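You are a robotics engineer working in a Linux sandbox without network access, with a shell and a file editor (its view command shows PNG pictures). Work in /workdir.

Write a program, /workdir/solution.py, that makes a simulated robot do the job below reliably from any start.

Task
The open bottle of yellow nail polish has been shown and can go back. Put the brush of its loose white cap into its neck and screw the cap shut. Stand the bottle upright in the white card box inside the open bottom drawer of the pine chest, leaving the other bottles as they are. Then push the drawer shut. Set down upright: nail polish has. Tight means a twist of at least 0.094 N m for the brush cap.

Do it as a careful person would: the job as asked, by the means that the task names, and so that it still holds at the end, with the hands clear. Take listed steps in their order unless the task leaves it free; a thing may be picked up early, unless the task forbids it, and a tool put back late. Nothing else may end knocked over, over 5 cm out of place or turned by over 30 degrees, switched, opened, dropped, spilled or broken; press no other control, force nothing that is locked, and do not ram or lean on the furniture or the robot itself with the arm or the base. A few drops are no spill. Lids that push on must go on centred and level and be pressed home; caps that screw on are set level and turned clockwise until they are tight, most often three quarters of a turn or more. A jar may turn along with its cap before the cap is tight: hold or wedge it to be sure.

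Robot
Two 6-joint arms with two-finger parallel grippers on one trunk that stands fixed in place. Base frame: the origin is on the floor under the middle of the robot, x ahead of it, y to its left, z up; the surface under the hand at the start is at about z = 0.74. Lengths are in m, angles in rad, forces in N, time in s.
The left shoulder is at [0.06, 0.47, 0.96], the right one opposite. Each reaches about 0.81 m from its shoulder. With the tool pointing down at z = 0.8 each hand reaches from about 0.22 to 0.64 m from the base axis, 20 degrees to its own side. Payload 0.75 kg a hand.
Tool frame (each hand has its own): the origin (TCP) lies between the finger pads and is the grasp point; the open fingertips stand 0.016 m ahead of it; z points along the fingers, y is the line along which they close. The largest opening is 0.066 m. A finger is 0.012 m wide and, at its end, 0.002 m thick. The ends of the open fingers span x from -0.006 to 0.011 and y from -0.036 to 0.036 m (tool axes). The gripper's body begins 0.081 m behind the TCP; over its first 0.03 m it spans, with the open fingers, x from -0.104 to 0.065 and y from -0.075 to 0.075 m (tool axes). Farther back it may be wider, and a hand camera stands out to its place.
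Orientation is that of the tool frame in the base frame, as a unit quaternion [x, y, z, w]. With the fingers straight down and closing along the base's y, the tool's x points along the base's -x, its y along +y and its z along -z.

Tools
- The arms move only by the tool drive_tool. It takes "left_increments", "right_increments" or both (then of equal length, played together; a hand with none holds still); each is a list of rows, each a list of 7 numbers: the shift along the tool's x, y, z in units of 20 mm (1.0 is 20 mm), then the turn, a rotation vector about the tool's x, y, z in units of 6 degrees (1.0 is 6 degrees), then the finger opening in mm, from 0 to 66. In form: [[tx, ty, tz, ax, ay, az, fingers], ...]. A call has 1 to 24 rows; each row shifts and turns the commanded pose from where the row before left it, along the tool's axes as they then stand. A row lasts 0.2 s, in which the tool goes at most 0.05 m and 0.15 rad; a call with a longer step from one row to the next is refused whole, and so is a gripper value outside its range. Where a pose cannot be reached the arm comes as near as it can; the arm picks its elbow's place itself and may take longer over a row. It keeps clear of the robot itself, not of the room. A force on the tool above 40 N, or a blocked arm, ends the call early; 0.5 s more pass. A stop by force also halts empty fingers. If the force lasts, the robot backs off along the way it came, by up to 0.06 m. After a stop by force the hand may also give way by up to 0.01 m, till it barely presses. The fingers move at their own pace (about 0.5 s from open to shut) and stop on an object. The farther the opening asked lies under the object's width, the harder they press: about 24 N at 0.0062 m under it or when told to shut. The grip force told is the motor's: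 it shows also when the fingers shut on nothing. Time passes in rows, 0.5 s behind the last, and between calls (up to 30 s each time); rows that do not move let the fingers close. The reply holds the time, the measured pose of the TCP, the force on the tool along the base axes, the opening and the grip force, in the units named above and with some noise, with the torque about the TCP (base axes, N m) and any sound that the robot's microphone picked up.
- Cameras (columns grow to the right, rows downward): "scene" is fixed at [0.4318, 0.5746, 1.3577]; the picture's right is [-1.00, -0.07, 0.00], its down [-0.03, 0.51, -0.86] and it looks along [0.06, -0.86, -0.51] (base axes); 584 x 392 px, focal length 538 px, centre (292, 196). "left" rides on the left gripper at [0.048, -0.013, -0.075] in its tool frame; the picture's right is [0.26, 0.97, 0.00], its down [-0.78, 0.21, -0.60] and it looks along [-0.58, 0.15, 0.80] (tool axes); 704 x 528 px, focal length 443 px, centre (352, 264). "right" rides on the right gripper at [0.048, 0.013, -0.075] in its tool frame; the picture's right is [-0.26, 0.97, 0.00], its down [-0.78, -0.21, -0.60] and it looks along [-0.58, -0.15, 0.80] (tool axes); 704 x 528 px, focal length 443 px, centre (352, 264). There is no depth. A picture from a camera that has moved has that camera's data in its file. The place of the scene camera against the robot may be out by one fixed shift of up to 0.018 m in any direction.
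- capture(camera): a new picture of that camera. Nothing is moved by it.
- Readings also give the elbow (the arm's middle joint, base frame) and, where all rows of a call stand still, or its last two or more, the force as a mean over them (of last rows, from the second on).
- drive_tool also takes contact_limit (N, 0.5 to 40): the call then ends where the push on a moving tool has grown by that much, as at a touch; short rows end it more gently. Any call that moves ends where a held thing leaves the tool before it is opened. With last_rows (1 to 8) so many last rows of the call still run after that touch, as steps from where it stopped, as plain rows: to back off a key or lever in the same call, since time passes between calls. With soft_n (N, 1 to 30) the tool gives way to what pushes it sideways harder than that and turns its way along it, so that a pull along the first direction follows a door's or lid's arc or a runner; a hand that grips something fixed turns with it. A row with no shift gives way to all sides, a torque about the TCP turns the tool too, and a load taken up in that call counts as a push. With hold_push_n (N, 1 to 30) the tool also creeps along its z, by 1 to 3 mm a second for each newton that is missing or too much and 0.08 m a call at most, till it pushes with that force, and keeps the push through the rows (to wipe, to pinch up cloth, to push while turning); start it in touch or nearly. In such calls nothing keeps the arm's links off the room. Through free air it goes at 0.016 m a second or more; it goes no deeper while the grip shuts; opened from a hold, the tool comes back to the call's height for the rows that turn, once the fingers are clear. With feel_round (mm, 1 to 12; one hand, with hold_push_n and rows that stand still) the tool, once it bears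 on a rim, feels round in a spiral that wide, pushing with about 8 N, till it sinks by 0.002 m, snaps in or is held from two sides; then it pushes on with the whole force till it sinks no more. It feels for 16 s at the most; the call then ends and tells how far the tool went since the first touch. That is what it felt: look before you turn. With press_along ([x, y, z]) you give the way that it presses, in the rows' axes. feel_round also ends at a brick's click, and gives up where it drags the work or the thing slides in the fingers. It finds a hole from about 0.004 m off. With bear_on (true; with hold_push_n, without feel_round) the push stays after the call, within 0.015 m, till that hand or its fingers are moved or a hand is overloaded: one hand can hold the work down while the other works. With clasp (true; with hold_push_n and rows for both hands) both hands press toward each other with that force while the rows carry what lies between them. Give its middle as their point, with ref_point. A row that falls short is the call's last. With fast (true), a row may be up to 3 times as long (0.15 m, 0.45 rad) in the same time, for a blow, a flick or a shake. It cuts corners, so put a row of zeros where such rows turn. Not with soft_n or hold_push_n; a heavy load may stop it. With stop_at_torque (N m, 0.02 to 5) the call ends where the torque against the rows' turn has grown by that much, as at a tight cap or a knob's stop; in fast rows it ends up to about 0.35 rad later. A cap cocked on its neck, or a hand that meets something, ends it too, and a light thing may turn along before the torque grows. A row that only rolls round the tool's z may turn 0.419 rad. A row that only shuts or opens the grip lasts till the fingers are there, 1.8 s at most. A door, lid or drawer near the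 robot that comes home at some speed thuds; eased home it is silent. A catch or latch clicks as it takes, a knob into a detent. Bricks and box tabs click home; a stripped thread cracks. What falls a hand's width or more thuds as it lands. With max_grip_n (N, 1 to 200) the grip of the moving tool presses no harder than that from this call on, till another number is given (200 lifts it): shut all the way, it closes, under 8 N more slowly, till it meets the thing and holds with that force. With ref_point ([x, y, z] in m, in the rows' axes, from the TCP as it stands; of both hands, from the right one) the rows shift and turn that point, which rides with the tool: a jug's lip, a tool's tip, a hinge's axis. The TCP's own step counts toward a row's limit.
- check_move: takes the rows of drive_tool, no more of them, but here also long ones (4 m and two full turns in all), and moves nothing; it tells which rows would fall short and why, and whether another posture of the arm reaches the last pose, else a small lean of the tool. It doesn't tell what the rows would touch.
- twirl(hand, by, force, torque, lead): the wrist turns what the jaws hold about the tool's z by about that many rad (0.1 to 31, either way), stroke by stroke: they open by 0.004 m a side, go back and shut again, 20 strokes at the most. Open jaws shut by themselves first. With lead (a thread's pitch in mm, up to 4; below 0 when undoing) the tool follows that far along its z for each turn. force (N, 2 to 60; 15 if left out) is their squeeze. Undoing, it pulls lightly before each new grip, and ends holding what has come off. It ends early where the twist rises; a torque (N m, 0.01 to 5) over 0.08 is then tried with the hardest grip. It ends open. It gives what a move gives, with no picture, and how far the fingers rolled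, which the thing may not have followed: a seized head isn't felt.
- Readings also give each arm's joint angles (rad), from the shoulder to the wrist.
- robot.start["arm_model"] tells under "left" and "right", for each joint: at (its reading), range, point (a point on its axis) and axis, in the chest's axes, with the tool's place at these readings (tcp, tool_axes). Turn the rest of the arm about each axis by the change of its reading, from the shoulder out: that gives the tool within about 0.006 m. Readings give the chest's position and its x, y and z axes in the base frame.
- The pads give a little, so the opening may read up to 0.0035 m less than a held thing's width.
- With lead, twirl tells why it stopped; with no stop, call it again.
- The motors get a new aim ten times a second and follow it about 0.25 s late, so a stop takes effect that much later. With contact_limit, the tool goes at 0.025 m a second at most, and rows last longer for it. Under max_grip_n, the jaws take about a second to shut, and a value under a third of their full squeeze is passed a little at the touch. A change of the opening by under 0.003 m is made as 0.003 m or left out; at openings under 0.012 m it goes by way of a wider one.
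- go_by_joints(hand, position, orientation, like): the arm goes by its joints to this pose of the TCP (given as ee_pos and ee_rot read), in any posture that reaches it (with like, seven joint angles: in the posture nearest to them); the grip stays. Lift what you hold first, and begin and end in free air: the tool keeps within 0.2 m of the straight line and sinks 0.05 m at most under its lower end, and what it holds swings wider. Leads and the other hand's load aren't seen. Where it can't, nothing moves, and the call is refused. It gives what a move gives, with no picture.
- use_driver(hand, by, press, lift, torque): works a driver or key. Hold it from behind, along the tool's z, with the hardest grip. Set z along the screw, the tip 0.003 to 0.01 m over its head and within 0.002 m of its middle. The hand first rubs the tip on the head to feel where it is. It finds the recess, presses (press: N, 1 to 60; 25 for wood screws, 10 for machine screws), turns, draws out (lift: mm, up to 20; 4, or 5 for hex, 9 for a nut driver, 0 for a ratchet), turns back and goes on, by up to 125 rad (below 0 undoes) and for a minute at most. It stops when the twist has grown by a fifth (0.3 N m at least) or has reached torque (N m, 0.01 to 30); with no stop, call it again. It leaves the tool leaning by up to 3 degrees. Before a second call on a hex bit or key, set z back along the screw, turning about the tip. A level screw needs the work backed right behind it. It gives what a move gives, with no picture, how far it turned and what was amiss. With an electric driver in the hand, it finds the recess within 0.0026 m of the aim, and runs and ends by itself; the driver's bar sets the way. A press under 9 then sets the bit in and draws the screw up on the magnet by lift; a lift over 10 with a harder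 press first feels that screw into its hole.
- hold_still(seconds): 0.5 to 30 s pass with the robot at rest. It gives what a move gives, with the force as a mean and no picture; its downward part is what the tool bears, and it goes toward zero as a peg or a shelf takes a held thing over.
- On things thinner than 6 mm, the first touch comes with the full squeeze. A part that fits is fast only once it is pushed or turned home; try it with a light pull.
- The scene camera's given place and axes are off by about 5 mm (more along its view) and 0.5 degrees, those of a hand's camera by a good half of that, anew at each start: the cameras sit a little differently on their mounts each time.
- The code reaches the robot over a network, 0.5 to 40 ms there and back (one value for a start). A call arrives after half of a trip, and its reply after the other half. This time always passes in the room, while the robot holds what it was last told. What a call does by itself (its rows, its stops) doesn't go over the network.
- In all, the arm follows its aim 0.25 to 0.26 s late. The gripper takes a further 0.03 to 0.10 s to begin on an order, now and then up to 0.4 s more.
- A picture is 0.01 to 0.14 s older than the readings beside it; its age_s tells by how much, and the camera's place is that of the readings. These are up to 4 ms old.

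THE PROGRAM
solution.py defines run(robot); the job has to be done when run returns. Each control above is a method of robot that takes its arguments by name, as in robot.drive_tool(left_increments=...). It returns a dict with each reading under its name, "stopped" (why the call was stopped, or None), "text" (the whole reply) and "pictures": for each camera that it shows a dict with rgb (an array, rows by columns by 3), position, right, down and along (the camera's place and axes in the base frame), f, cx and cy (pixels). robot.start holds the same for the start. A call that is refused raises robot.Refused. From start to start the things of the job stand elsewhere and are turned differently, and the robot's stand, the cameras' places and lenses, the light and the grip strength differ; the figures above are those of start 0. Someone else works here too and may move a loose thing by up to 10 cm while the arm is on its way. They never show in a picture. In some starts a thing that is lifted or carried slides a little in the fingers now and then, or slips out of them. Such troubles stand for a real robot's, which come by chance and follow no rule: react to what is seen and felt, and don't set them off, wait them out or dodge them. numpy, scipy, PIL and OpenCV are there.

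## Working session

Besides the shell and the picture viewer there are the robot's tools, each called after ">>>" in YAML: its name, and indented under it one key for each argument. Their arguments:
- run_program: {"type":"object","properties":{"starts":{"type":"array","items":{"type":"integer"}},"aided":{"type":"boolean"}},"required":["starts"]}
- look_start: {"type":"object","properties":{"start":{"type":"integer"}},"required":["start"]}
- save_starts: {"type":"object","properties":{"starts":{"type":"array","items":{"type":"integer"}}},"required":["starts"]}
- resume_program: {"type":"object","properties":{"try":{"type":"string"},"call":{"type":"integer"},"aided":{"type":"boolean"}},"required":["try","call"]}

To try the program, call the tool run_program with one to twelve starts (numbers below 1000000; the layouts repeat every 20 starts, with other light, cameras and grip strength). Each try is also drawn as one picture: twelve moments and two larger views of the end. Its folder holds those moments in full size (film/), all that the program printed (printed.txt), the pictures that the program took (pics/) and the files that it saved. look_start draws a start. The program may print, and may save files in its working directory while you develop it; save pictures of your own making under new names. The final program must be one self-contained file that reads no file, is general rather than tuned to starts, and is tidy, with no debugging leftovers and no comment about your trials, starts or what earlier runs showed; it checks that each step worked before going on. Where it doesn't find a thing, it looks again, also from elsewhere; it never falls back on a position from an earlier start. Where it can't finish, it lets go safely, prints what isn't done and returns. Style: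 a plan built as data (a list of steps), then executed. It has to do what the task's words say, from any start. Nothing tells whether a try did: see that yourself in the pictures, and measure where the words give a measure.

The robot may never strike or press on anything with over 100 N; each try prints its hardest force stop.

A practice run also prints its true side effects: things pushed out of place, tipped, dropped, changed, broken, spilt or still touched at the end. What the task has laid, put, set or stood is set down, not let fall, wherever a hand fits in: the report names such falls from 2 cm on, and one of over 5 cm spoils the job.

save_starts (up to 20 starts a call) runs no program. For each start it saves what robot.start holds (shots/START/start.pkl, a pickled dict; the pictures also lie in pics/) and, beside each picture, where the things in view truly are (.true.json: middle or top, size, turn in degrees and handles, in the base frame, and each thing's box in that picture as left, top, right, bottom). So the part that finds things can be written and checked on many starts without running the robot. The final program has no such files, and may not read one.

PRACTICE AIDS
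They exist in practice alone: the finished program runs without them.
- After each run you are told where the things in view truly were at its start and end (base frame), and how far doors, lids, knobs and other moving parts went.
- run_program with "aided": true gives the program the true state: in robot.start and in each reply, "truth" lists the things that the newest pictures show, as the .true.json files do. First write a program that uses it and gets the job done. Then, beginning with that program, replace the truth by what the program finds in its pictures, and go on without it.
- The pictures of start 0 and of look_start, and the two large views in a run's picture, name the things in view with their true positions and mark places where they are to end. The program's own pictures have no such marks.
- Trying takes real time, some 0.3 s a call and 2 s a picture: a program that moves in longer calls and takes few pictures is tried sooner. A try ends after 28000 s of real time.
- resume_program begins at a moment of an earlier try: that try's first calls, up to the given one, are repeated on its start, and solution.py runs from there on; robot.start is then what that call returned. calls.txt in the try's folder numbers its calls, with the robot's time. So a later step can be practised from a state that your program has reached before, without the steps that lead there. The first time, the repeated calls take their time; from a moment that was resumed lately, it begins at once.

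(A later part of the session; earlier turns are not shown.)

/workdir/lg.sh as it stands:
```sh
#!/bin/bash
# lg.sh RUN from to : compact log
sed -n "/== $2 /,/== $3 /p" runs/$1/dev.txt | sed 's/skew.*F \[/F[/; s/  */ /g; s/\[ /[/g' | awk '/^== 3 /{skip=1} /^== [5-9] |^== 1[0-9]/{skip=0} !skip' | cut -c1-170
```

```bash
cd /workdir; ./lg.sh 027_start105 14 16 | grep -v 'box 0\|^STOP\|^Could' | cut -c1-150 | head -40; echo; echo '### 109'; ./lg.sh 027_start109 7 9 | cut -c1-150 | tail -42 | head -34;  echo '### 110'; ./lg.sh 027_start110 9 4 | cut -c1-150 | head -24; grep -n '' runs/027_start110/calls.txt | sed -n '140,175p' | cut -c1-150 | head -5
```

```text
== 14 stand the bottle in the card box: call 213 t 312.3
 look 39 call 218 r [294.7 0.4 967.4] yaw 180 w 17.2 F[-3. -6.4 -0.3] Tz 0.01 G 22 | B[295 -1 934] y81.0 t1 C[295 -2 947] y14.0 t1
 cap 0.83 [295.1 -0.1 976.7] rel [0.3 0.7 -9.2] lean 1.1 yaw -116
 bottle 0.93 [295.4 1. 909.5] rel [1. -1.8 57.9] lean 1.2 yaw -99
 look 40 call 222 r [540.3 -129. 1010.8] yaw 180 w 17.2 F[10. 6.4 5.7] Tz -0.01 G 20 | B[548 -126 979] y82.0 t15 C[545 -128 992] y13.0 t15
 cap 0.95 [539. -130.5 1020.1] rel [0.5 0.7 -9.5] lean 13.3 yaw -115
 look 41 call 225 r [533.4 -134.4 944.7] yaw 179 w 17.2 F[5.2 3.3 2.3] Tz 0.04 G 21 | B[536 -135 912] y81.0 t5 C[535 -135 925] y13.0 t5
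 cap 0.91 [533.4 -135. 954. ] rel [0.4 0.6 -9.3] lean 3.5 yaw -116
 settle 0 [0.5 -0. -1.9] -> [0.5 -0. -1.9] [-3 2 -32 -13 5 8 -4 4 -6 -4 -4 5]
 look 42 call 228 r [532.3 -133.3 906.8] yaw 180 w 17.2 F[-26. -19.9 -5.1] Tz -0.06 G 20 | B[533 -134 874] y82.0 t1 C[533 -135 887] y14.0 t1
 cap 0.90 [532.8 -133.5 916.1] rel [0.4 0.6 -9.3] lean 0.1 yaw -115
 settle 2 [1.2 1.3 7.1] -> [-0.4 0.2 2.5] [-3 4 -32 -13 -3 7 -4 4 -7 -2 -4 5]
 look 43 call 233 r [533. -133.7 867. ] yaw 180 w 17.2 F[14.6 11. 3.6] Tz 0.01 G 21 | 
 cap 0.76 [533.6 -133.9 876.4] rel [0.5 0.5 -9.4] lean 0.4 yaw -115
== 15 see that the bottle stands in the box: call 235 t 351.1
== 15 see that the bottle stands in the box: call 237 t 355.9
== 15 see that the bottle stands in the box: call 240 t 359.6
 look 44 call 244 r [532.3 -134.1 908.7] yaw -180 w 30.0 F[1.7 0.8 -0.7] Tz -0.02 G 0 | 
 cap 0.95 [534.1 -133.8 869. ] rel [2.1 -1.6 39.7] lean 1.6 yaw -0
== 15 see that the bottle stands in the box: call 246 t 366.1
 look 45 call 250 r [531.4 -134.3 907.4] yaw -180 w 30.0 F[-17. -13.5 -7.4] Tz -0.03 G 0 | 
 cap 0.96 [534.1 -134. 869.1] rel [2.4 -1.5 38.3] lean 1.6 yaw -0
Not done: see that the bottle stands in the box; push the drawer shut; take the hands away
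END call 260 t 380.3

### 109
 cap 0.81 [213.7 73.7 819.1] rel [-3. -0.5 -5.6] lean 4.3 yaw 0
 settle 10 [1.1 1.6 -4. ] -> [1.1 1.7 -4. ] [-2 3 -41 42 -30 2 -20 5 0 16 -5 6]
 look 28 call 156 r [212.4 71.3 813.2] yaw 76 w 43.7 F[0.2 1.2 -0.1] Tz -0.03 G 0 | B[219 63 765] y48.0 t0 C[219 64 788] y-45.0 t4
 cap 0.85 [213.4 73.8 819. ] rel [-2.9 -0.3 -5.7] lean 4.0 yaw 0
 settle 10 [0.8 1.9 -4.2] -> [0.8 1.9 -4.1] [-2 3 -41 42 -30 2 -20 5 0 16 -5 8]
 look 29 call 169 r [212.4 71.3 813.1] yaw 76 w 43.7 F[-0.7 -0.9 0. ] Tz 0.00 G 0 | B[219 63 765] y48.0 t0 C[219 64 788] y-45.0 t4
 cap 0.86 [213.4 74. 818.9] rel [-3.1 -0.3 -5.7] lean 4.2 yaw 0
 settle 10 [0.8 2. -4.1] -> [0.8 2. -4.1] [-2 10 -41 42 -30 2 -20 5 0 16 -5 11]
 look 30 call 182 r [212.4 71.3 813.1] yaw 76 w 43.7 F[0.3 0.2 0. ] Tz 0.00 G 0 | B[219 63 765] y48.0 t0 C[219 64 788] y-45.0 t4
 cap 0.84 [213.4 73.9 819. ] rel [-3. -0.3 -5.8] lean 4.1 yaw 0
 look 31 call 185 r [212.7 71.2 813.2] yaw 76 w 16.9 F[-1.5 -4.8 0. ] Tz -0.01 G 23 | B[219 63 765] y47.0 t0 C[220 64 788] y-45.0 t5
 cap 0.79 [213.7 74. 819. ] rel [-3.1 -0.2 -5.7] lean 4.3 yaw -0
 bottle 0.88 [212.7 71.1 741.4] rel [2.7 -0.1 71.8] lean 0.2 yaw 47
 gate 27.5 [0.4 0.8 0.3] miss [0.4 0.8]
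 settle 10 [1. 1.2 -9.4] -> [0.3 -0. 1.4] [2 9 -35 42 -30 -1 -19 5 2 16 -8 11]
 look 32 call 198 r [211.5 68.6 813.9] yaw 75 w 16.9 F[6. 19. 0.5] Tz 0.05 G 22 | B[219 64 765] y47.0 t0 C[218 64 789] y-45.0 t2
 cap 0.81 [212.2 70.8 820.1] rel [-3.1 -0.2 -5.8] lean 2.0 yaw 0
 bottle 0.74 [213.2 71.6 742.4] rel [7. -0.8 71.2] lean 0.2 yaw 46
 gate 27.5 [-0.6 -0.1 0.2] miss [-0.6 -0.1]
 settle 10 [0.7 -0. 2.3] -> [0.2 0.1 2.2] [3 8 -35 42 -30 -1 -19 5 2 16 -8 11]
 look 33 call 211 r [212.1 69.1 814. ] yaw 75 w 16.9 F[6.3 19.1 -0.9] Tz 0.09 G 22 | B[219 65 765] y46.0 t0 C[219 64 789] y-45.0 t1
 cap 0.82 [212.9 71.5 820.3] rel [-3.4 -0.1 -5.9] lean 0.7 yaw -0
 bottle 0.80 [213.3 72.3 742.1] rel [6.5 -1. 71.7] lean 0.2 yaw 45
 gate 27.5 [-0.4 -0.6 0.7] miss [-0.4 -0.6]
 settle 10 [0.3 0.8 1.8] -> [1. 3.6 8.6] [3 6 -35 42 -30 -1 -20 5 2 16 -8 11]
 look 34 call 223 r [211.3 65.9 807.2] yaw 75 w 16.9 F[6.7 21.7 -5.2] Tz 0.03 G 22 | B[217 62 766] y46.0 t2 C[217 62 782] y-45.0 t2
 cap 0.78 [212. 68.1 813.6] rel [-3.3 -0.1 -5.9] lean 2.1 yaw -0
 bottle 0.59 [211.8 69.5 744.2] rel [6.5 -0.4 62.7] lean 0.1 yaw 44
 gate 27.5 [0.3 -0.5 -8.1] miss [0.3 -0.5]
 gate drop [0.3 -0.5 -8.1]
 look 35 call 226 r [215.3 64.9 808.1] yaw 75 w 43.4 F[3.7 6. -5.9] Tz -0.01 G 0 | B[217 63 765] y46.0 t0 C[217 63 781] y-45.0 t0
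 cap 0.91 [211. 70.5 813.4] rel [-5. 5.7 -4.5] lean 0.6 yaw -0
 bottle 0.84 [211.5 70.7 742.9] rel [6. 4.6 65.1] lean 0.5 yaw 135
== 8 make room around the bottle: call 226 t 262.4
### 110
== 9 screw the cap down: call 123 t 176.6
 settle 5 [2.5 5.4 21.3] -> [0.2 -0.2 1. ] [-5 2 -54 24 -9 9 -9 4 -9 0 -3 5]
 look 26 call 132 r [289.3 14.1 797.6] yaw -135 w 52.1 F[-2.9 -6.2 1.6] Tz -0.01 G 0 | B[289 16 765] y-73.0 t0 C[289 16 781] y-72.0 t0
 cap 0.93 [289.2 14.2 808.4] rel [-0. -0.1 -10.8] lean 0.6 yaw 0
 roll lag 2 Tz 0.06 w 16.7 [-4. -8.1 10.9] B[289 15 765] y-73.0 t0 C[289 15 779] y-33.0 t0
 look 27 call 139 r [289.5 13.3 795.3] yaw -96 w 16.7 F[-2.6 -5.5 3.5] Tz -0.05 G 21 | B[289 15 765] y-73.0 t0 C[289 15 779] y-33.0 t0
 cap 0.94 [289.3 13.3 806.1] rel [-0.1 -0.2 -10.8] lean 0.3 yaw 39
 bottle 0.82 [289.7 12.8 737.1] rel [-0.1 0.2 58.2] lean 0.6 yaw 106
 settle 0 [0.2 0.1 -0.4] -> [0.2 0.1 -0.4] [-5 2 -54 24 -9 9 -9 4 -9 0 -4 5]
 look 28 call 144 r [289.2 13.2 796.3] yaw -135 w 43.7 F[-2.4 -4.3 3.4] Tz -0.01 G 0 | B[289 15 765] y-73.0 t0 C[289 15 779] y-33.0 t0
 cap 0.85 [289.3 13.6 806.3] rel [0.4 -0.3 -10. ] lean 0.5 yaw 39
 roll lag 10 Tz 0.14 w 16.7 [0.4 -0.9 14.5] B[289 14 765] y93.0 t0 C[289 14 778] y14.0 t0
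 look 29 call 151 r [289.3 11.8 793.5] yaw -95 w 16.7 F[-2.9 -4.1 4.7] Tz -0.06 G 22 | B[289 14 765] y93.0 t0 C[289 14 778] y14.0 t0
 cap 0.88 [289.2 12.1 805.5] rel [0.2 -0.1 -12. ] lean 0.4 yaw 79
 bottle 0.78 [289.6 11.8 738.1] rel [0.2 -0.1 55.4] lean 0.5 yaw 92
== 10 lift the bottle: call 151 t 237.6
 settle 0 [-0.7 -0.1 0.2] -> [-0.7 -0.1 0.2] [-5 2 -54 24 -10 9 -9 4 -9 2 -4 5]
 look 30 call 154 r [290. 11.9 808.2] yaw -95 w 16.7 F[-2.3 -3.9 1.9] Tz 0.04 G 22 | B[290 14 780] y93.0 t0 C[290 14 793] y14.0 t0
 cap 0.87 [289.8 12.5 820.5] rel [0.5 -0.1 -12.3] lean 1.0 yaw 79
 bottle 0.84 [290.4 11.4 751.4] rel [-0.2 -0.2 56.8] lean 0.9 yaw 91
STOP stopped in row 6 (right hand): the held thing left the tool; the commanded pose is now the measured one
Could not lift the bottle: stopped in row 6 (right hand): the held thing left the tool; the commanded pose is now the measured one
140:140 211.2 s drive_tool
141:141 216.6 s drive_tool
142:142 221.9 s drive_tool
143:143 222.9 s hold_still
144:144 222.9 s capture
```

View /workdir/runs/027_start105/film.png

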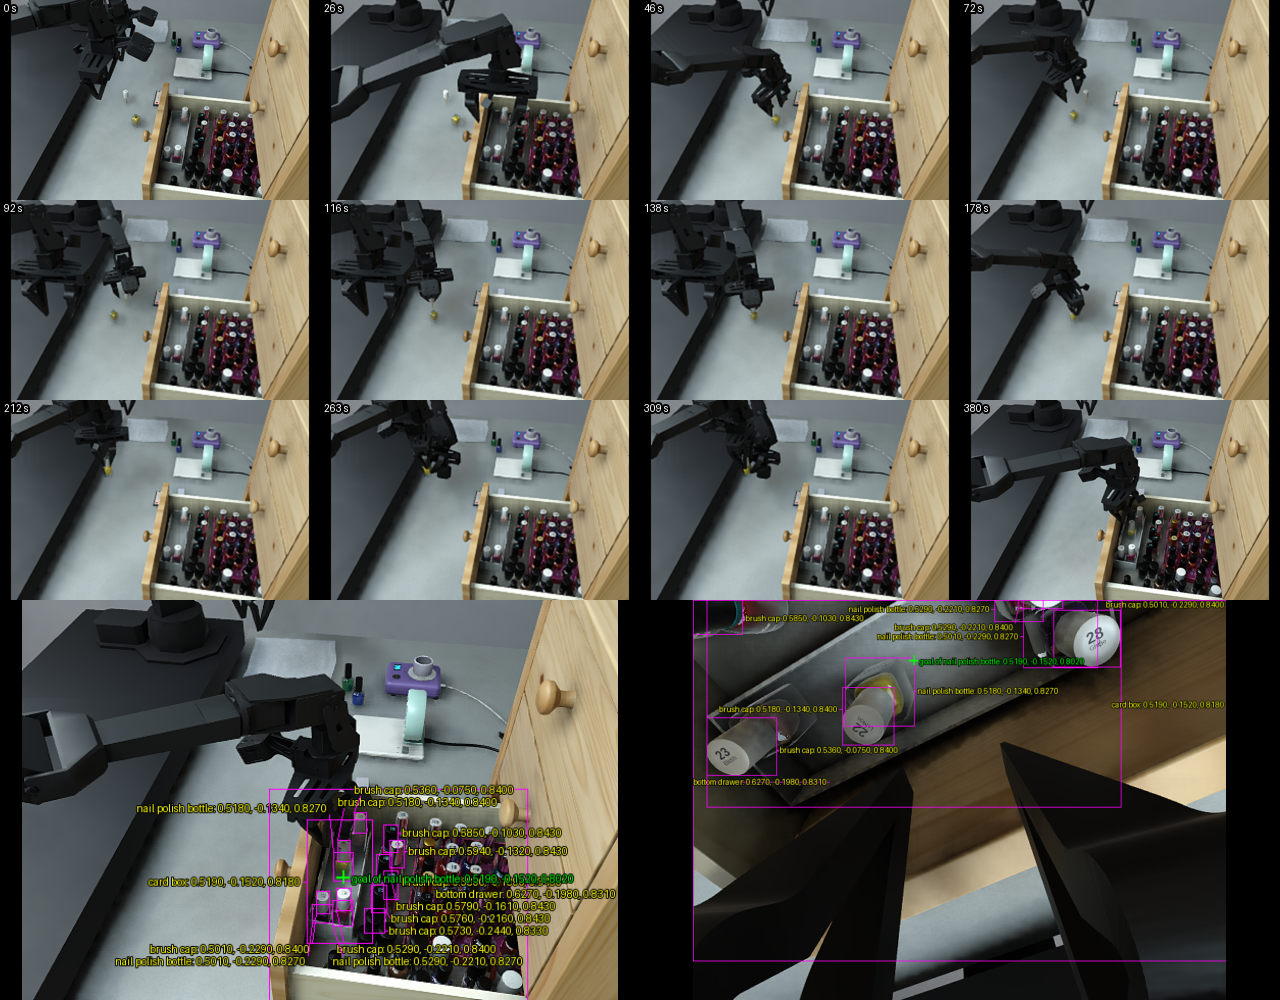

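```bash
cd /workdir && wc -l p*.py dev.py && cat p0_head.py p1_vision.py
```

```text
  102 p0_head.py
  140 p1_vision.py
  131 p2_things.py
  247 p3_arm.py
  248 p4_skills.py
  413 p5_steps.py
   79 dev.py
 1360 total
"""Cap the yellow nail polish, put it in the card box of the open drawer and shut the drawer.

Lengths are in mm and angles in rad, in the base frame as each arm reads it.
"""
import itertools
from collections import Counter, namedtuple

import cv2
import numpy as np
from scipy import ndimage
from scipy.spatial.transform import Rotation

UP = np.array([0.0, 0.0, 1.0])
TABLE = 740.0

Pose = namedtuple("Pose", "at axes")


class Trouble(Exception):
    """A step did not work out."""


def check(condition, trouble):
    if not condition:
        raise Trouble(trouble)


# ---------------------------------------------------------------- geometry

def unit(vector):
    vector = np.asarray(vector, float)
    return vector / np.linalg.norm(vector, axis=-1, keepdims=True)


def turn(vector):
    return Rotation.from_rotvec(vector).as_matrix()


def rotvec(matrix):
    return Rotation.from_matrix(matrix).as_rotvec()


def upright(at, yaw=0.0):
    return Pose(np.array(at, float), turn(UP * yaw))


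def down(yaw, pitch=0.0):
    """Tool axes with the fingers down; the side away from the camera faces `yaw`, and `pitch` tips the fingers that way."""
    return turn(UP * yaw) @ turn([0, -pitch, 0]) @ np.diag([-1.0, 1.0, -1.0])


def place(pose, points):
    return pose.at + np.asarray(points, float) @ pose.axes.T


def local(pose, points):
    return (np.asarray(points, float) - pose.at) @ pose.axes


def compose(pose, inner):
    return Pose(place(pose, inner.at), pose.axes @ inner.axes)


def relative(pose, other):
    return Pose(local(pose, other.at), pose.axes.T @ other.axes)


def difference(pose, other):
    return np.r_[pose.at - other.at, rotvec(pose.axes @ other.axes.T)]


def righting(pose):
    """The least turn that makes a thing upright."""
    axis = np.cross(pose.axes[:, 2], UP)
    return turn(axis / np.sinc(np.radians(lean(pose)) / np.pi))


def heading(vector):
    return float(np.arctan2(vector[1], vector[0]))


def lean(pose):
    """Degrees by which a thing is off upright."""
    return float(np.degrees(np.arccos(np.clip(pose.axes[2, 2], -1, 1))))


def wrap(angle, period=2 * np.pi):
    return (angle + period / 2) % period - period / 2


def ring(radius, z, power=2.0, count=48):
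    """A circle, or with a higher power a rounded square."""
    angle = np.linspace(0, 2 * np.pi, count, endpoint=False)
    flat = np.c_[np.cos(angle), np.sin(angle)]
    flat /= (np.abs(flat) ** power).sum(1, keepdims=True) ** (1 / power)
    return np.c_[radius * flat, np.full(count, z)]


def block(*spans):
    return np.array(list(itertools.product(*spans)), float)


# ---------------------------------------------------------------- fitting outlines to pictures

ANY_EDGE, DARK_INSIDE, LIGHT_INSIDE, YELLOW_INSIDE, PINE_INSIDE = range(5)
Fit = namedtuple("Fit", "pose score")
NOTHING = Fit(None, 0.0)


class View:
    """A picture with its camera's pose."""

    def __init__(self, picture):
        self.rgb = cv2.GaussianBlur(picture["rgb"].astype(np.float32), (0, 0), 0.7)
        self.focal, self.centre = picture["f"], np.array([picture["cx"], picture["cy"]]) - 0.5
        axes = Rotation.from_matrix(np.c_[picture["right"], picture["down"], picture["along"]]).as_matrix()
        self.camera = Pose(np.array(picture["position"]) * 1000, axes)
        self.tool = None
        self.clear = np.zeros(self.rgb.shape[:2], np.uint8)
        self.clear[3:-3, 3:-3] = 1

    def pixels(self, points):
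        seen = local(self.camera, points)
        return self.centre + self.focal * seen[..., :2] / np.maximum(seen[..., 2:], 1.0)

    def at_height(self, pixels, z):
        flat = (np.asarray(pixels, float) - self.centre) / self.focal
        ray = np.concatenate([flat, np.ones_like(flat[..., :1])], -1) @ self.camera.axes.T
        return self.camera.at + ray * (z - self.camera.at[2]) / ray[..., 2:]

    def sample(self, pixels, image=None):
        grid = np.asarray(pixels, np.float32).reshape(len(pixels), -1, 2)
        values = cv2.remap(self.rgb if image is None else image, grid[..., 0], grid[..., 1], cv2.INTER_LINEAR,
                           borderMode=cv2.BORDER_REPLICATE)
        return values.reshape(*np.shape(pixels)[:-1], -1)

    def shows(self, pixels):
        return self.sample(pixels, self.clear)[..., 0] > 0

    def screen(self, points):
        """Mark the part of the picture that a convex thing hides."""
        hull = cv2.convexHull(np.round(self.pixels(points)).astype(np.int32))
        cv2.fillConvexPoly(self.clear, hull, 0)
        cv2.polylines(self.clear, [hull], True, 0, 6)

    def curve(self, points, count, kind=ANY_EDGE):
        """Marks along a line in space: points, normals in the picture (to the left of its way) and kind of edge."""
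        points = np.asarray(points, float)
        steps = np.diff(self.pixels(points), axis=0)
        length = np.linalg.norm(steps, axis=1) + 1e-9
        along = (np.arange(count) + 0.5) / count * length.sum()
        i = np.searchsorted(np.cumsum(length), along)
        part = 1 + (along - np.cumsum(length)[i]) / length[i]
        return (points[i] + part[:, None] * (points[i + 1] - points[i]),
                steps[i][:, ::-1] * [1, -1] / length[i, None], np.full(count, kind))

    def silhouette(self, cloud, count, kind=ANY_EDGE):
        hull = cv2.convexHull(self.pixels(cloud).astype(np.float32), returnPoints=False).ravel()
        return self.curve(cloud[np.r_[hull, hull[0]]], count, kind)


def joined(*marks):
    return tuple(np.concatenate(part) for part in zip(*marks))


def contrast(change, kinds):
    """How well a change of colour, from inside to outside, suits each kind of edge."""
    light = change.mean(-1)
    yellow = change[..., 2] - change[..., :2].mean(-1)
    pine = change[..., 2] - change[..., 0]
    return np.choose(kinds, [np.sqrt((change ** 2).mean(-1)), light, -light, yellow, pine]).clip(0)


def find_edges(view, pixels, normals, kinds, reach):
    """How far along its normal the edge of each mark lies, and how clear it is (0 to 1)."""
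    way = np.arange(-reach - 1, reach + 1.01, 0.5)
    line = pixels[:, None] + way[:, None] * normals[:, None]
    profile = sum(view.sample(line + aside * (normals[:, ::-1] * [1, -1])[:, None]) for aside in (-1, 0, 1)) / 3
    slope, way = contrast(profile[:, 2:] - profile[:, :-2], kinds[:, None]), way[2:-2]
    before, here, after = slope[:, :-2], slope[:, 1:-1], slope[:, 2:]
    peaks = here * ((here >= before) & (here >= after) & view.shows(line[:, 2:-2]))
    top = np.arange(len(pixels)), np.argmax(peaks * np.exp(-0.5 * (way / reach) ** 2), 1)
    bend = np.minimum(before[top] - 2 * here[top] + after[top], -1e-6)
    return way[top[1]] + 0.25 * np.clip((before[top] - after[top]) / bend, -1, 1), np.minimum(peaks[top] / 5, 1)


def refine(view, outline, guess, spread, reaches=(6, 4, 3, 2, 2)):
    """Fit a thing's outline to the picture. `spread` tells how far the guess may be off: in x, y, z and about them."""
    pose, stiff = guess, 1 / np.array(spread, float) ** 2
    for reach in reaches:
        points, normals, kinds = outline(view, pose)
        pixels, seen = view.pixels(points), local(view.camera, points)
        offset, weight = find_edges(view, pixels, normals, kinds, reach)
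        grad = np.c_[normals, -(normals * seen[:, :2]).sum(1) / seen[:, 2]] * view.focal / seen[:, 2:] @ view.camera.axes.T
        jac = np.c_[grad, np.cross(points - pose.at, grad)]
        gone, step = difference(pose, guess), np.zeros(6)
        for scale in np.geomspace(reach, max(0.4, reach / 6), 5):
            trust = weight / (1 + ((offset - jac @ step) / scale) ** 2)
            step = np.linalg.solve(jac.T * trust @ jac + np.diag(stiff), jac.T * trust @ offset - stiff * gone)
        pose = Pose(pose.at + step[:3], turn(step[3:]) @ pose.axes)
    shown = view.shows(pixels)
    return Fit(pose, float((weight * (abs(offset - jac @ step) < 1))[shown].sum() / max(shown.sum(), 0.3 * len(shown))))


def search(view, outline, poses, shifts, step=2):
    """Each of the poses, shifted to where its outline fits best within about `step` pixels. The best come first."""
    soft, fits = cv2.GaussianBlur(view.rgb, (0, 0), 0.6 * step), []
    for pose in poses:
        points, normals, kinds = outline(view, pose)
        pixels = view.pixels(points + shifts[:, None])
        change = view.sample(pixels + 0.75 * step * normals, soft) - view.sample(pixels - 0.75 * step * normals, soft)
        shown, strength = view.shows(pixels), contrast(change, kinds)
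        score = (strength / (strength + 6) * shown).sum(1) / np.maximum(shown.sum(1), 0.5 * len(points))
        fits.append(Fit(Pose(pose.at + shifts[np.argmax(score)], pose.axes), score.max()))
    return [fit.pose for fit in sorted(fits, key=lambda fit: -fit.score)]


def across(view, at, slack, step):
    """Shifts across the line of sight to a place, `step` pixels apart."""
    ray = at - view.camera.at
    side, spacing = unit(np.cross(ray, view.camera.axes[:, 1])), step * np.linalg.norm(ray) / view.focal
    grid = block(*[spacing * np.arange(-round(slack / spacing), slack / spacing + 0.5)] * 2)
    return grid[np.hypot(*grid.T) < slack + spacing] @ [side, unit(np.cross(ray, side))]


def best(fits):
    return max(fits, key=lambda fit: fit.score, default=NOTHING)


def spot(view, outline, guesses, slack, deep, tilt, twist=0.1):
    """Fit a thing that is near one of the guesses: within `slack` of it across the view and `deep` along it."""
    at = guesses[0].at
    ray, distance = unit(at - view.camera.at), np.linalg.norm(at - view.camera.at)
    stride, step = distance ** 2 / (10 * view.focal), max(2, slack * view.focal / distance / 16)
    deeper = stride * np.arange(-round(deep / stride), deep / stride + 0.5)
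    poses = search(view, outline, [Pose(guess.at + ray * d, guess.axes) for guess in guesses for d in deeper],
                   across(view, at, slack, step), step)
    fit = best(refine(view, outline, pose, [slack, slack, deep, tilt, tilt, twist], (2 * step, 4, 3, 2, 2))
               for pose in [guesses[0], *poses[:6]])
    if step > 3:
        return spot(view, outline, [compose(fit.pose, relative(guesses[0], guess)) for guess in guesses], 5, deep, tilt, twist)
    return fit
```

```bash
cd /workdir && cat p2_things.py
```

```text
# ---------------------------------------------------------------- the things, and how they look

# The pose of the cap is at the middle of its top, that of the bottle at the middle of its foot, that of the box at the
# middle of its rim, and that of the drawer at the middle of its front's upper outer edge, with x into the chest.
SKIRT_LENGTH, STEM_LENGTH, CAP_LENGTH = 27.5, 47.4, 58.4
NECK_HEIGHT, LOOSE_HEIGHT, SHUT_HEIGHT = 50.0, 70.2, 67.4
BOX_DEPTH, BOX_HALF, FRONT_TOP = 34.0, np.array([30.2, 98.6]), TABLE + 186
CAP = np.vstack([ring(8.65, 0), ring(8.73, -SKIRT_LENGTH)])
BRUSH = np.vstack([ring(2.4, -SKIRT_LENGTH), ring(2.4, -CAP_LENGTH)])
POLISH = np.vstack([ring(half, z, 3.94) for half, z in
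                    ((7.39, 9.6), (7.99, 11.6), (10.05, 22.0), (10.33, 31.4), (9.82, 34.3), (9.17, 36.1))])
GLASS = np.vstack([ring(12.9, 2.1, 6.55), ring(12.18, 37.7, 6.55)])
NECK = np.vstack([ring(6.08, 41.8), ring(6.01, 47.6)])
FRONT = block([0, 17.3], [-170, 170], [-148, 0])


def finger_clouds(opening):
    """Corners of the two fingers in the tool's frame."""
    corners = np.array([[8.2, 0, 16], [-1.65, 0, 16], [8.2, 1.83, 16], [-1.65, 1.83, 16],
                        [20, 0, -44], [20, 27.7, -44], [-19.3, 4.8, -34], [-19.3, 23, -34]])
    return [(corners + [0, opening / 2, 0]) * [1, side, 1] for side in (-1, 1)]


def fingertips_outline(opening):
    edge = np.array([[12.11, 10.44, -4], [8.2, 1.83, 16], [8.2, 0, 16], [-1.65, 0, 16], [-8.72, 1.91, -4]])
    edges = [((edge + [0, opening / 2, 0]) * [1, side, 1])[::-side] for side in (-1, 1)]
    return lambda view, tool: joined(*[view.curve(place(tool, edge), 44, DARK_INSIDE) for edge in edges])


def cap_outline(view, pose):
    cloud = place(pose, CAP)
    return joined(view.silhouette(cloud, 72), view.curve(cloud[np.r_[:48, 0]], 36))


def body_outline(view, pose):
    return joined(view.silhouette(place(pose, POLISH), 60, YELLOW_INSIDE), view.silhouette(place(pose, GLASS), 60))


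def bottle_outline(view, pose):
    return joined(body_outline(view, pose), view.silhouette(place(pose, NECK), 48))


def front_outline(view, pose):
    corners = place(pose, FRONT)
    hull = cv2.convexHull(view.pixels(corners).astype(np.float32), returnPoints=False).ravel()
    return joined(*[view.curve(corners[[a, b]], 20, PINE_INSIDE) for a, b in zip(hull, np.roll(hull, -1))])


def box_outline(view, pose):
    corners = np.array([[-1, -1, 0], [-1, 1, 0], [1, 1, 0], [1, -1, 0], [-1, -1, 0]])
    rims = place(pose, corners * [*BOX_HALF, 0]), place(pose, corners[::-1] * [*BOX_HALF - 2.1, 0])
    return joined(*[view.curve(rim[i:i + 2], 20, LIGHT_INSIDE) for rim in rims for i in range(4)])


def quarter_turns(pose):
    """The turns to try for the square bottle."""
    return [Pose(pose.at, pose.axes @ turn(UP * yaw)) for yaw in np.radians(np.arange(0, 90, 10))]


def leanings(pose, angle):
    """The tilts to try for the round cap."""
    return [Pose(pose.at, turn(angle * np.array([x, y, 0])) @ pose.axes) for x, y in ((0, 0), (1, 0), (-1, 0), (0, 1), (0, -1))]


def white(rgb):
    return rgb.min(-1)


def yellow(rgb):
    red, green, blue = np.moveaxis(rgb, -1, 0)
    return (green - blue - 1.5 * abs(red - green)) / (green + 20)


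def patches(view, colour, z, front, count=5):
    """The most marked small patches of a colour on the table before the robot."""
    grid = np.stack(np.meshgrid(np.arange(140, 560, 2.0), np.arange(-320, 260, 2.0), [z]), -1)[:, :, 0]
    pixels, beside = view.pixels(grid), local(front, grid)
    level = ndimage.gaussian_filter(colour(view.sample(pixels)), 1.5)
    level -= ndimage.grey_opening(level, 19)
    level = ndimage.gaussian_filter(level, 2) * view.shows(pixels) * ((beside[..., 0] < 0) | (abs(beside[..., 1]) > 170))
    peaks = (level == ndimage.maximum_filter(level, 13)) & (level > 0)
    return grid[peaks][np.argsort(-level[peaks])[:count]]


def on_table(view, fit, height):
    """Of a thing seen from afar the direction is surer than the distance."""
    if fit.pose is None or abs(fit.pose.at[2] - TABLE - height) > 30:
        return NOTHING
    return Fit(upright(view.at_height(view.pixels(fit.pose.at), TABLE + height), heading(fit.pose.axes[:, 0])), fit.score)


def find_cap(view, front):
    return best(on_table(view, spot(view, cap_outline, [upright(at + UP * 12)], 10, 10, 0.03), CAP_LENGTH)
                for at in patches(view, white, TABLE + CAP_LENGTH - 12, front))


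def find_bottle(view, front):
    return best(on_table(view, spot(view, body_outline, quarter_turns(upright(at - UP * 24)), 10, 10, 0.03), 0)
                for at in patches(view, yellow, TABLE + 24, front, 2))


def find_front(view):
    rows = [[upright([x, y, FRONT_TOP], yaw) for x, yaw in block(range(360, 600, 20), (-0.08, 0, 0.08))] for y in range(-400, -90, 25)]
    return best(spot_front(view, search(view, front_outline, poses, block(*[range(-12, 13, 3)] * 2, [0]), 4)[0]) for poses in rows)


def spot_front(view, guess):
    return refine(view, front_outline, guess, [20, 20, 10, 0.05, 0.05, 0.1], (20, 14, 10, 6, 4, 3, 2))


def find_box(view, front):
    poses = [Pose(place(front, [x, y, -90]), front.axes @ turn(UP * yaw))
             for x, y, yaw in block((60, 85), range(-60, 61, 20), np.arange(-0.18, 0.19, 0.03))]
    return spot_box(view, search(view, box_outline, poses, block(*[range(-13, 14)] * 2, [0]))[0])


def spot_box(view, guess):
    return best(refine(view, box_outline, Pose(place(guess, shift), guess.axes), [10, 10, 6, 0.01, 0.01, 0.05], (4, 3, 3, 2, 2))
                for shift in block((-4, 0, 4), range(-21, 22, 3), [0]))


def free_place(view, box):
    """The middle of the longest bare stretch of the box's floor, in the box's frame, and the stretch's length."""
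    along = np.arange(8 - BOX_HALF[1], BOX_HALF[1] - 8, 1.0)
    grid = np.stack(np.meshgrid(np.arange(-16, 17, 1.0), along, [-BOX_DEPTH]), -1)[:, :, 0]
    floor = np.log(view.sample(view.pixels(place(box, grid))) + 30)
    busy = np.abs(ndimage.gaussian_filter(floor, (1, 1, 0)) - ndimage.gaussian_filter(floor, (4, 4, 0)))[:, 3:-3].max((1, 2))
    room = ndimage.distance_transform_edt(np.r_[False, busy < 0.08, False])[1:-1]
    return np.array([0, along[np.argmax(room)], -BOX_DEPTH]), 2 * room.max()
```

```bash
cd /workdir && cat p3_arm.py
```

```text
# ---------------------------------------------------------------- the arms

JOINTS = [0, 1, 3, 4, 5, 6]
SHOULDER, ROLL = np.eye(6)[[1, 5]]
GRIP_FORCE, WIDE_OPEN = 24, 66.0


class Stopped(Trouble):
    """The robot ended a move early."""


class Chain:
    """Kinematics of one arm."""

    def __init__(self, start, hand):
        model, origin = start["arm_model"][hand], np.array(start["chest position"]) * 1000
        self.rest, self.axes = np.array(model["at"])[JOINTS], unit(np.array(model["axis"])[JOINTS])
        self.points = np.array(model["point"])[JOINTS] * 1000 + origin
        self.low, self.high = np.array(model["range"])[JOINTS].T
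        self.tool = Pose(np.array(model["tcp"]) * 1000 + origin, Rotation.from_matrix(np.transpose(model["tool_axes"])).as_matrix())

    def forward(self, q):
        """The tool's pose and its Jacobian."""
        link, axes, points = upright([0, 0, 0]), [], []
        for axis, point, step in zip(self.axes, self.points, turn(self.axes * (q - self.rest)[:, None])):
            axes.append(link.axes @ axis)
            points.append(place(link, point))
            link = Pose(place(link, point - step @ point), link.axes @ step)
        tool = compose(link, self.tool)
        return tool, np.vstack([np.cross(axes, tool.at - points).T, np.transpose(axes)])

    def inverse(self, goal, q):
        """The joint angles near `q` for a pose, and by how much they miss it."""
        weight = np.array([1, 1, 1, 200, 200, 200.0])
        for _ in range(40):
            tool, jac = self.forward(q)
            miss, jac = difference(goal, tool) * weight, jac * weight[:, None]
            if abs(miss).max() < 0.01:
                break
            step = np.linalg.solve(jac.T @ jac + np.eye(6), jac.T @ miss)
            q = np.clip(q + step * min(1, 0.3 / abs(step).max()), self.low, self.high)
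        return q, np.linalg.norm(miss)


class Arm:
    """One arm. A joint moves only once its command leads it enough to beat its friction; the leads are learnt and fed forward.

    `skew` turns the tool's axes as they are read into those that the pictures show.
    """

    LEAD = np.array([[-3.5, 3.5], [-32, 6], [-10, 10], [-6, 6], [-7, 4], [-5, 5]]) * 1e-3
    PLAY = np.array([2.2, 12, 6.5, 4.5, 4, 6]) * 1e-3
    RISK = np.array([0.15, 0.5, 0.25, 0.2, 0.15, 0.2]) ** 2
    STIFFNESS = np.array([150, 150, 150, 20, 20, 10]) * 1e3

    def __init__(self, robot, hand):
        self.robot, self.hand, self.chain = robot, hand, Chain(robot.start, hand)
        self.skew, self.lead, self.aim, self.opening = np.eye(3), self.LEAD.copy(), None, WIDE_OPEN
        self.read(robot.start)
        camera = View(robot.start["pictures"][hand]).camera
        self.lens = Pose(local(self.tool, camera.at), self.chain.tool.axes.T @ camera.axes)

    def call(self, control, **arguments):
        try:
            reply = getattr(self.robot, control)(**arguments)
        except self.robot.Refused as refusal:
            raise Trouble(f"the {self.hand} hand's move was refused: {refusal}") from None
        self.read(reply)
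        if reply["stopped"]:
            self.aim = None
            raise Stopped(reply["stopped"])

    def read(self, reply):
        at, axes, angles, width, force, torque = (np.array(reply[f"{self.hand}_{name}"]) for name in
                                                  ("ee_pos", "ee_rot", "joint angles", "grip_width", "ft_force", "torque"))
        self.reading = Pose(at * 1000, Rotation.from_quat(axes).as_matrix())
        self.q = self.chain.inverse(self.reading, angles[JOINTS])[0]
        self.width, self.force, self.twist = float(width) * 1000, force, -torque @ self.reading.axes[:, 2]

    @property
    def tool(self):
        return Pose(self.reading.at, self.skew @ self.reading.axes)

    @property
    def yaw(self):
        return wrap(heading(self.tool.axes[:, 1]) - np.pi / 2)

    @property
    def grips(self):
        return self.opening == 0 and self.width > 10

    @property
    def sideways(self):
        return self.reading.axes[2, 2] > -0.5

    def bearing(self, at):
        return heading(at - self.chain.points[0])

    def distance(self, at):
        return np.hypot(*(at - self.chain.points[0])[:2])

    def resting(self, q):
        """The command that holds the joints at `q`."""
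        return q + self.lead.mean(1)

    def pushing(self, q, force):
        """The command that holds the joints at `q` while the tool pushes with this force."""
        return self.resting(q) + self.chain.forward(q)[1][:3].T @ force / self.STIFFNESS

    def swing(self, q):
        """Go to these joint angles in one move, which also makes the commanded pose known."""
        aim = self.chain.forward(self.resting(q))[0]
        self.call("go_by_joints", hand=self.hand, position=(aim.at / 1000).tolist(), like=np.insert(q, 2, 0.0).tolist(),
                  orientation=Rotation.from_matrix(aim.axes).as_quat().tolist())
        self.aim = aim

    def drive(self, rows, **options):
        for i in range(0, len(rows), 24):
            increments = [[*np.ravel(row).tolist(), self.opening] for row in rows[i:i + 24]]
            self.call("drive_tool", **{f"{self.hand}_increments": increments}, **options)

    def send(self, commands):
        """Command these joint angles one after another."""
        if self.aim is None:
            self.swing(self.q)
        rows = []
        for q in commands:
            start, self.aim = self.aim, self.chain.forward(q)[0]
            shift, spin = local(start, self.aim.at), rotvec(start.axes.T @ self.aim.axes)
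            count = int(max(np.linalg.norm(shift) / 45, np.linalg.norm(spin) / 0.145)) + 1
            rows += [np.array([shift @ turn(spin * i / count) / 20, np.degrees(spin) / 6]) / count for i in range(count)]
        self.drive(rows)
        check(np.linalg.norm(self.aim.at - self.reading.at) < 45, f"the {self.hand} hand does not follow")

    def fingers(self, opening):
        self.opening = float(opening)
        self.drive(np.zeros((3, 6)), max_grip_n=GRIP_FORCE)

    def from_above(self, goal):
        """Rough joint angles for a pose with the fingers down."""
        bearing, side = self.bearing(goal.at), np.sign(self.chain.axes[0, 2])
        return np.array([side * bearing, 0.5, 1.2, 0, 1.4, side * wrap(bearing - heading(goal.axes[:, 1]) + np.pi / 2)])

    def solve(self, goal, like=None):
        """Joint angles for a pose. Where it is too far off, the fingers lean outward as little as will do."""
        bearing, axes = self.bearing(goal.at), self.skew.T @ goal.axes
        for tilt in np.arange(0, 0.6, 0.025):
            leaning = Pose(goal.at, turn(tilt * np.array([np.sin(bearing), -np.cos(bearing), 0])) @ axes)
            for seed in (self.q, self.from_above(goal)) if like is None else (np.array(like, float),):
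                q, miss = self.chain.inverse(leaning, seed)
                if miss < 0.3 and q[2] > 0.5:
                    return q
        raise Trouble(f"the {self.hand} hand does not reach {np.round(goal.at)}")

    def glide(self, goal, pace=25):
        """Go along a straight line, `pace` mm a row."""
        start, q0, q1 = self.reading.at, self.q, self.solve(goal)
        count = int(max(np.linalg.norm(goal.at - start) / pace, abs(q1 - q0).max() / 0.13)) + 1
        path = [q0]
        for part in np.arange(1, count + 1) / count:
            q = q0 + (q1 - q0) * part
            path.append(self.chain.inverse(Pose(start + (goal.at - start) * part, self.chain.forward(q)[0].axes), q)[0])
        steps = np.diff(path, axis=0)
        commands = [q + self.lead_for(step * count) for q, step in zip(path, [steps[0], *steps])]
        self.send(commands + commands[-1:] * 2 + [self.resting(q1)])
        self.learn(np.where(abs(steps[-1]) > 0.002, steps[-1], 0), 0.5 * np.clip(q1 - self.q, -self.PLAY, self.PLAY))

    def shift(self, by, pace=25):
        self.glide(Pose(self.tool.at + by, self.tool.axes), pace)

    def roll(self, q, angle, force=(0, 0, 0)):
        """Turn the wrist alone, from the joint angles `q` on; clockwise is positive."""
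        path = q + np.linspace(0, angle, int(abs(angle) / 0.14) + 2)[:, None] * ROLL
        self.send([self.pushing(step, np.array(force, float)) for step in [*path, path[-1]]])
        return path[-1]

    def dip(self, depth):
        """Lower the tool by the shoulder alone. The other joints stick, so its way is a known arc."""
        q, step = self.q, SHOULDER * depth / self.distance(self.reading.at)
        others = self.chain.inverse(self.aim, q)[0]
        path = [q + step * part + self.lead_for(step) for part in (0, 0.25, 0.5, 0.75, 1, 1, 1)] + [self.resting(q + step)]
        self.send([np.where(SHOULDER, command, others) for command in path])
        self.learn(step, 0.5 * np.clip(q + step - self.q, -self.PLAY, self.PLAY))

    def slant(self, point):
        """The way of a point that rides with the tool, for each mm of a dip."""
        shift, spin = (self.chain.forward(self.q)[1] @ SHOULDER).reshape(2, 3)
        way = shift + np.cross(spin, point - self.reading.at)
        return way / -way[2]

    def lead_for(self, step):
        return np.where(abs(step) > 0.001, self.lead[range(6), (step > 0).astype(int)], self.lead.mean(1))

    def learn(self, step, change):
        self.lead[range(6), (step > 0).astype(int)] += (step != 0) * change
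        self.lead = np.clip(self.lead, self.LEAD - 3 * self.PLAY[:, None], self.LEAD + 3 * self.PLAY[:, None])

    def settle(self, goal, across=0.5, along=1.5, degrees=0.7, beyond=0.0, way=-UP):
        """Nudge as few joints as will do, until the tool is within these bounds of the pose.

        The bounds are for the point `beyond` the grasp point, and across and along a `way` down.
        """
        goal, gauge = self.chain.forward(self.solve(goal))[0], np.eye(6)
        gauge[:3, 3:] = np.cross(np.eye(3), goal.axes[:, 2] * beyond).T
        gauge[:2] += np.outer(way[:2], gauge[2])
        gauge /= np.r_[across, across, along, np.radians([degrees, degrees, 3 * degrees])][:, None]
        for _ in range(10):
            miss = gauge @ difference(goal, self.reading)
            if max(np.hypot(*miss[:2]), abs(miss[2]), np.hypot(*miss[3:5]), abs(miss[5])) < 1:
                return
            q, jac, choices = self.q, gauge @ self.chain.forward(self.q)[1], []
            for used in block(*[(0, 1)] * 6)[1:]:
                step = used * np.linalg.lstsq(jac * used, miss, rcond=1e-4)[0]
                choices.append((((jac @ step - miss) ** 2).sum() / 4 + self.RISK @ used, step))
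            step = min(choices, key=lambda choice: choice[0])[1]
            self.send([q + step + self.lead_for(np.sign(step))] * 3 + [self.resting(q + step)])
            short = q + step - self.q
            harder = np.sign(step) * (0.2 * self.PLAY + np.minimum(abs(step), 0.4 * self.PLAY))
            self.learn(step, np.where(short * step > 0.7 * step ** 2, harder, 0.6 * np.clip(short, -self.PLAY, self.PLAY)))

    def move(self, goal, pace=10, **bounds):
        if np.linalg.norm(goal.at - self.tool.at) > 6 or abs(self.solve(goal) - self.q).max() > 0.05:
            self.glide(goal, pace)
        self.settle(goal, **bounds)

    def look(self):
        self.call("hold_still", seconds=0.5)
        view = View(self.robot.capture(camera=self.hand)["pictures"][self.hand])
        view.tool = Pose(self.tool.at, self.skew @ view.camera.axes @ self.lens.axes.T)
        view.camera = compose(view.tool, self.lens)
        return view

    def beyond_fingers(self, view):
        for cloud in finger_clouds(self.width):
            view.screen(place(view.tool, cloud))
        return view

    def correct(self, rotation, pose):
        """Add to the skew; gives a pose that has just been seen as it is then."""
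        self.skew = rotation @ self.skew
        return Pose(self.tool.at + rotation @ (pose.at - self.tool.at), rotation @ pose.axes)

    def level(self, pose):
        """Learn the skew from a thing that stands upright."""
        return self.correct(righting(pose), pose)
```

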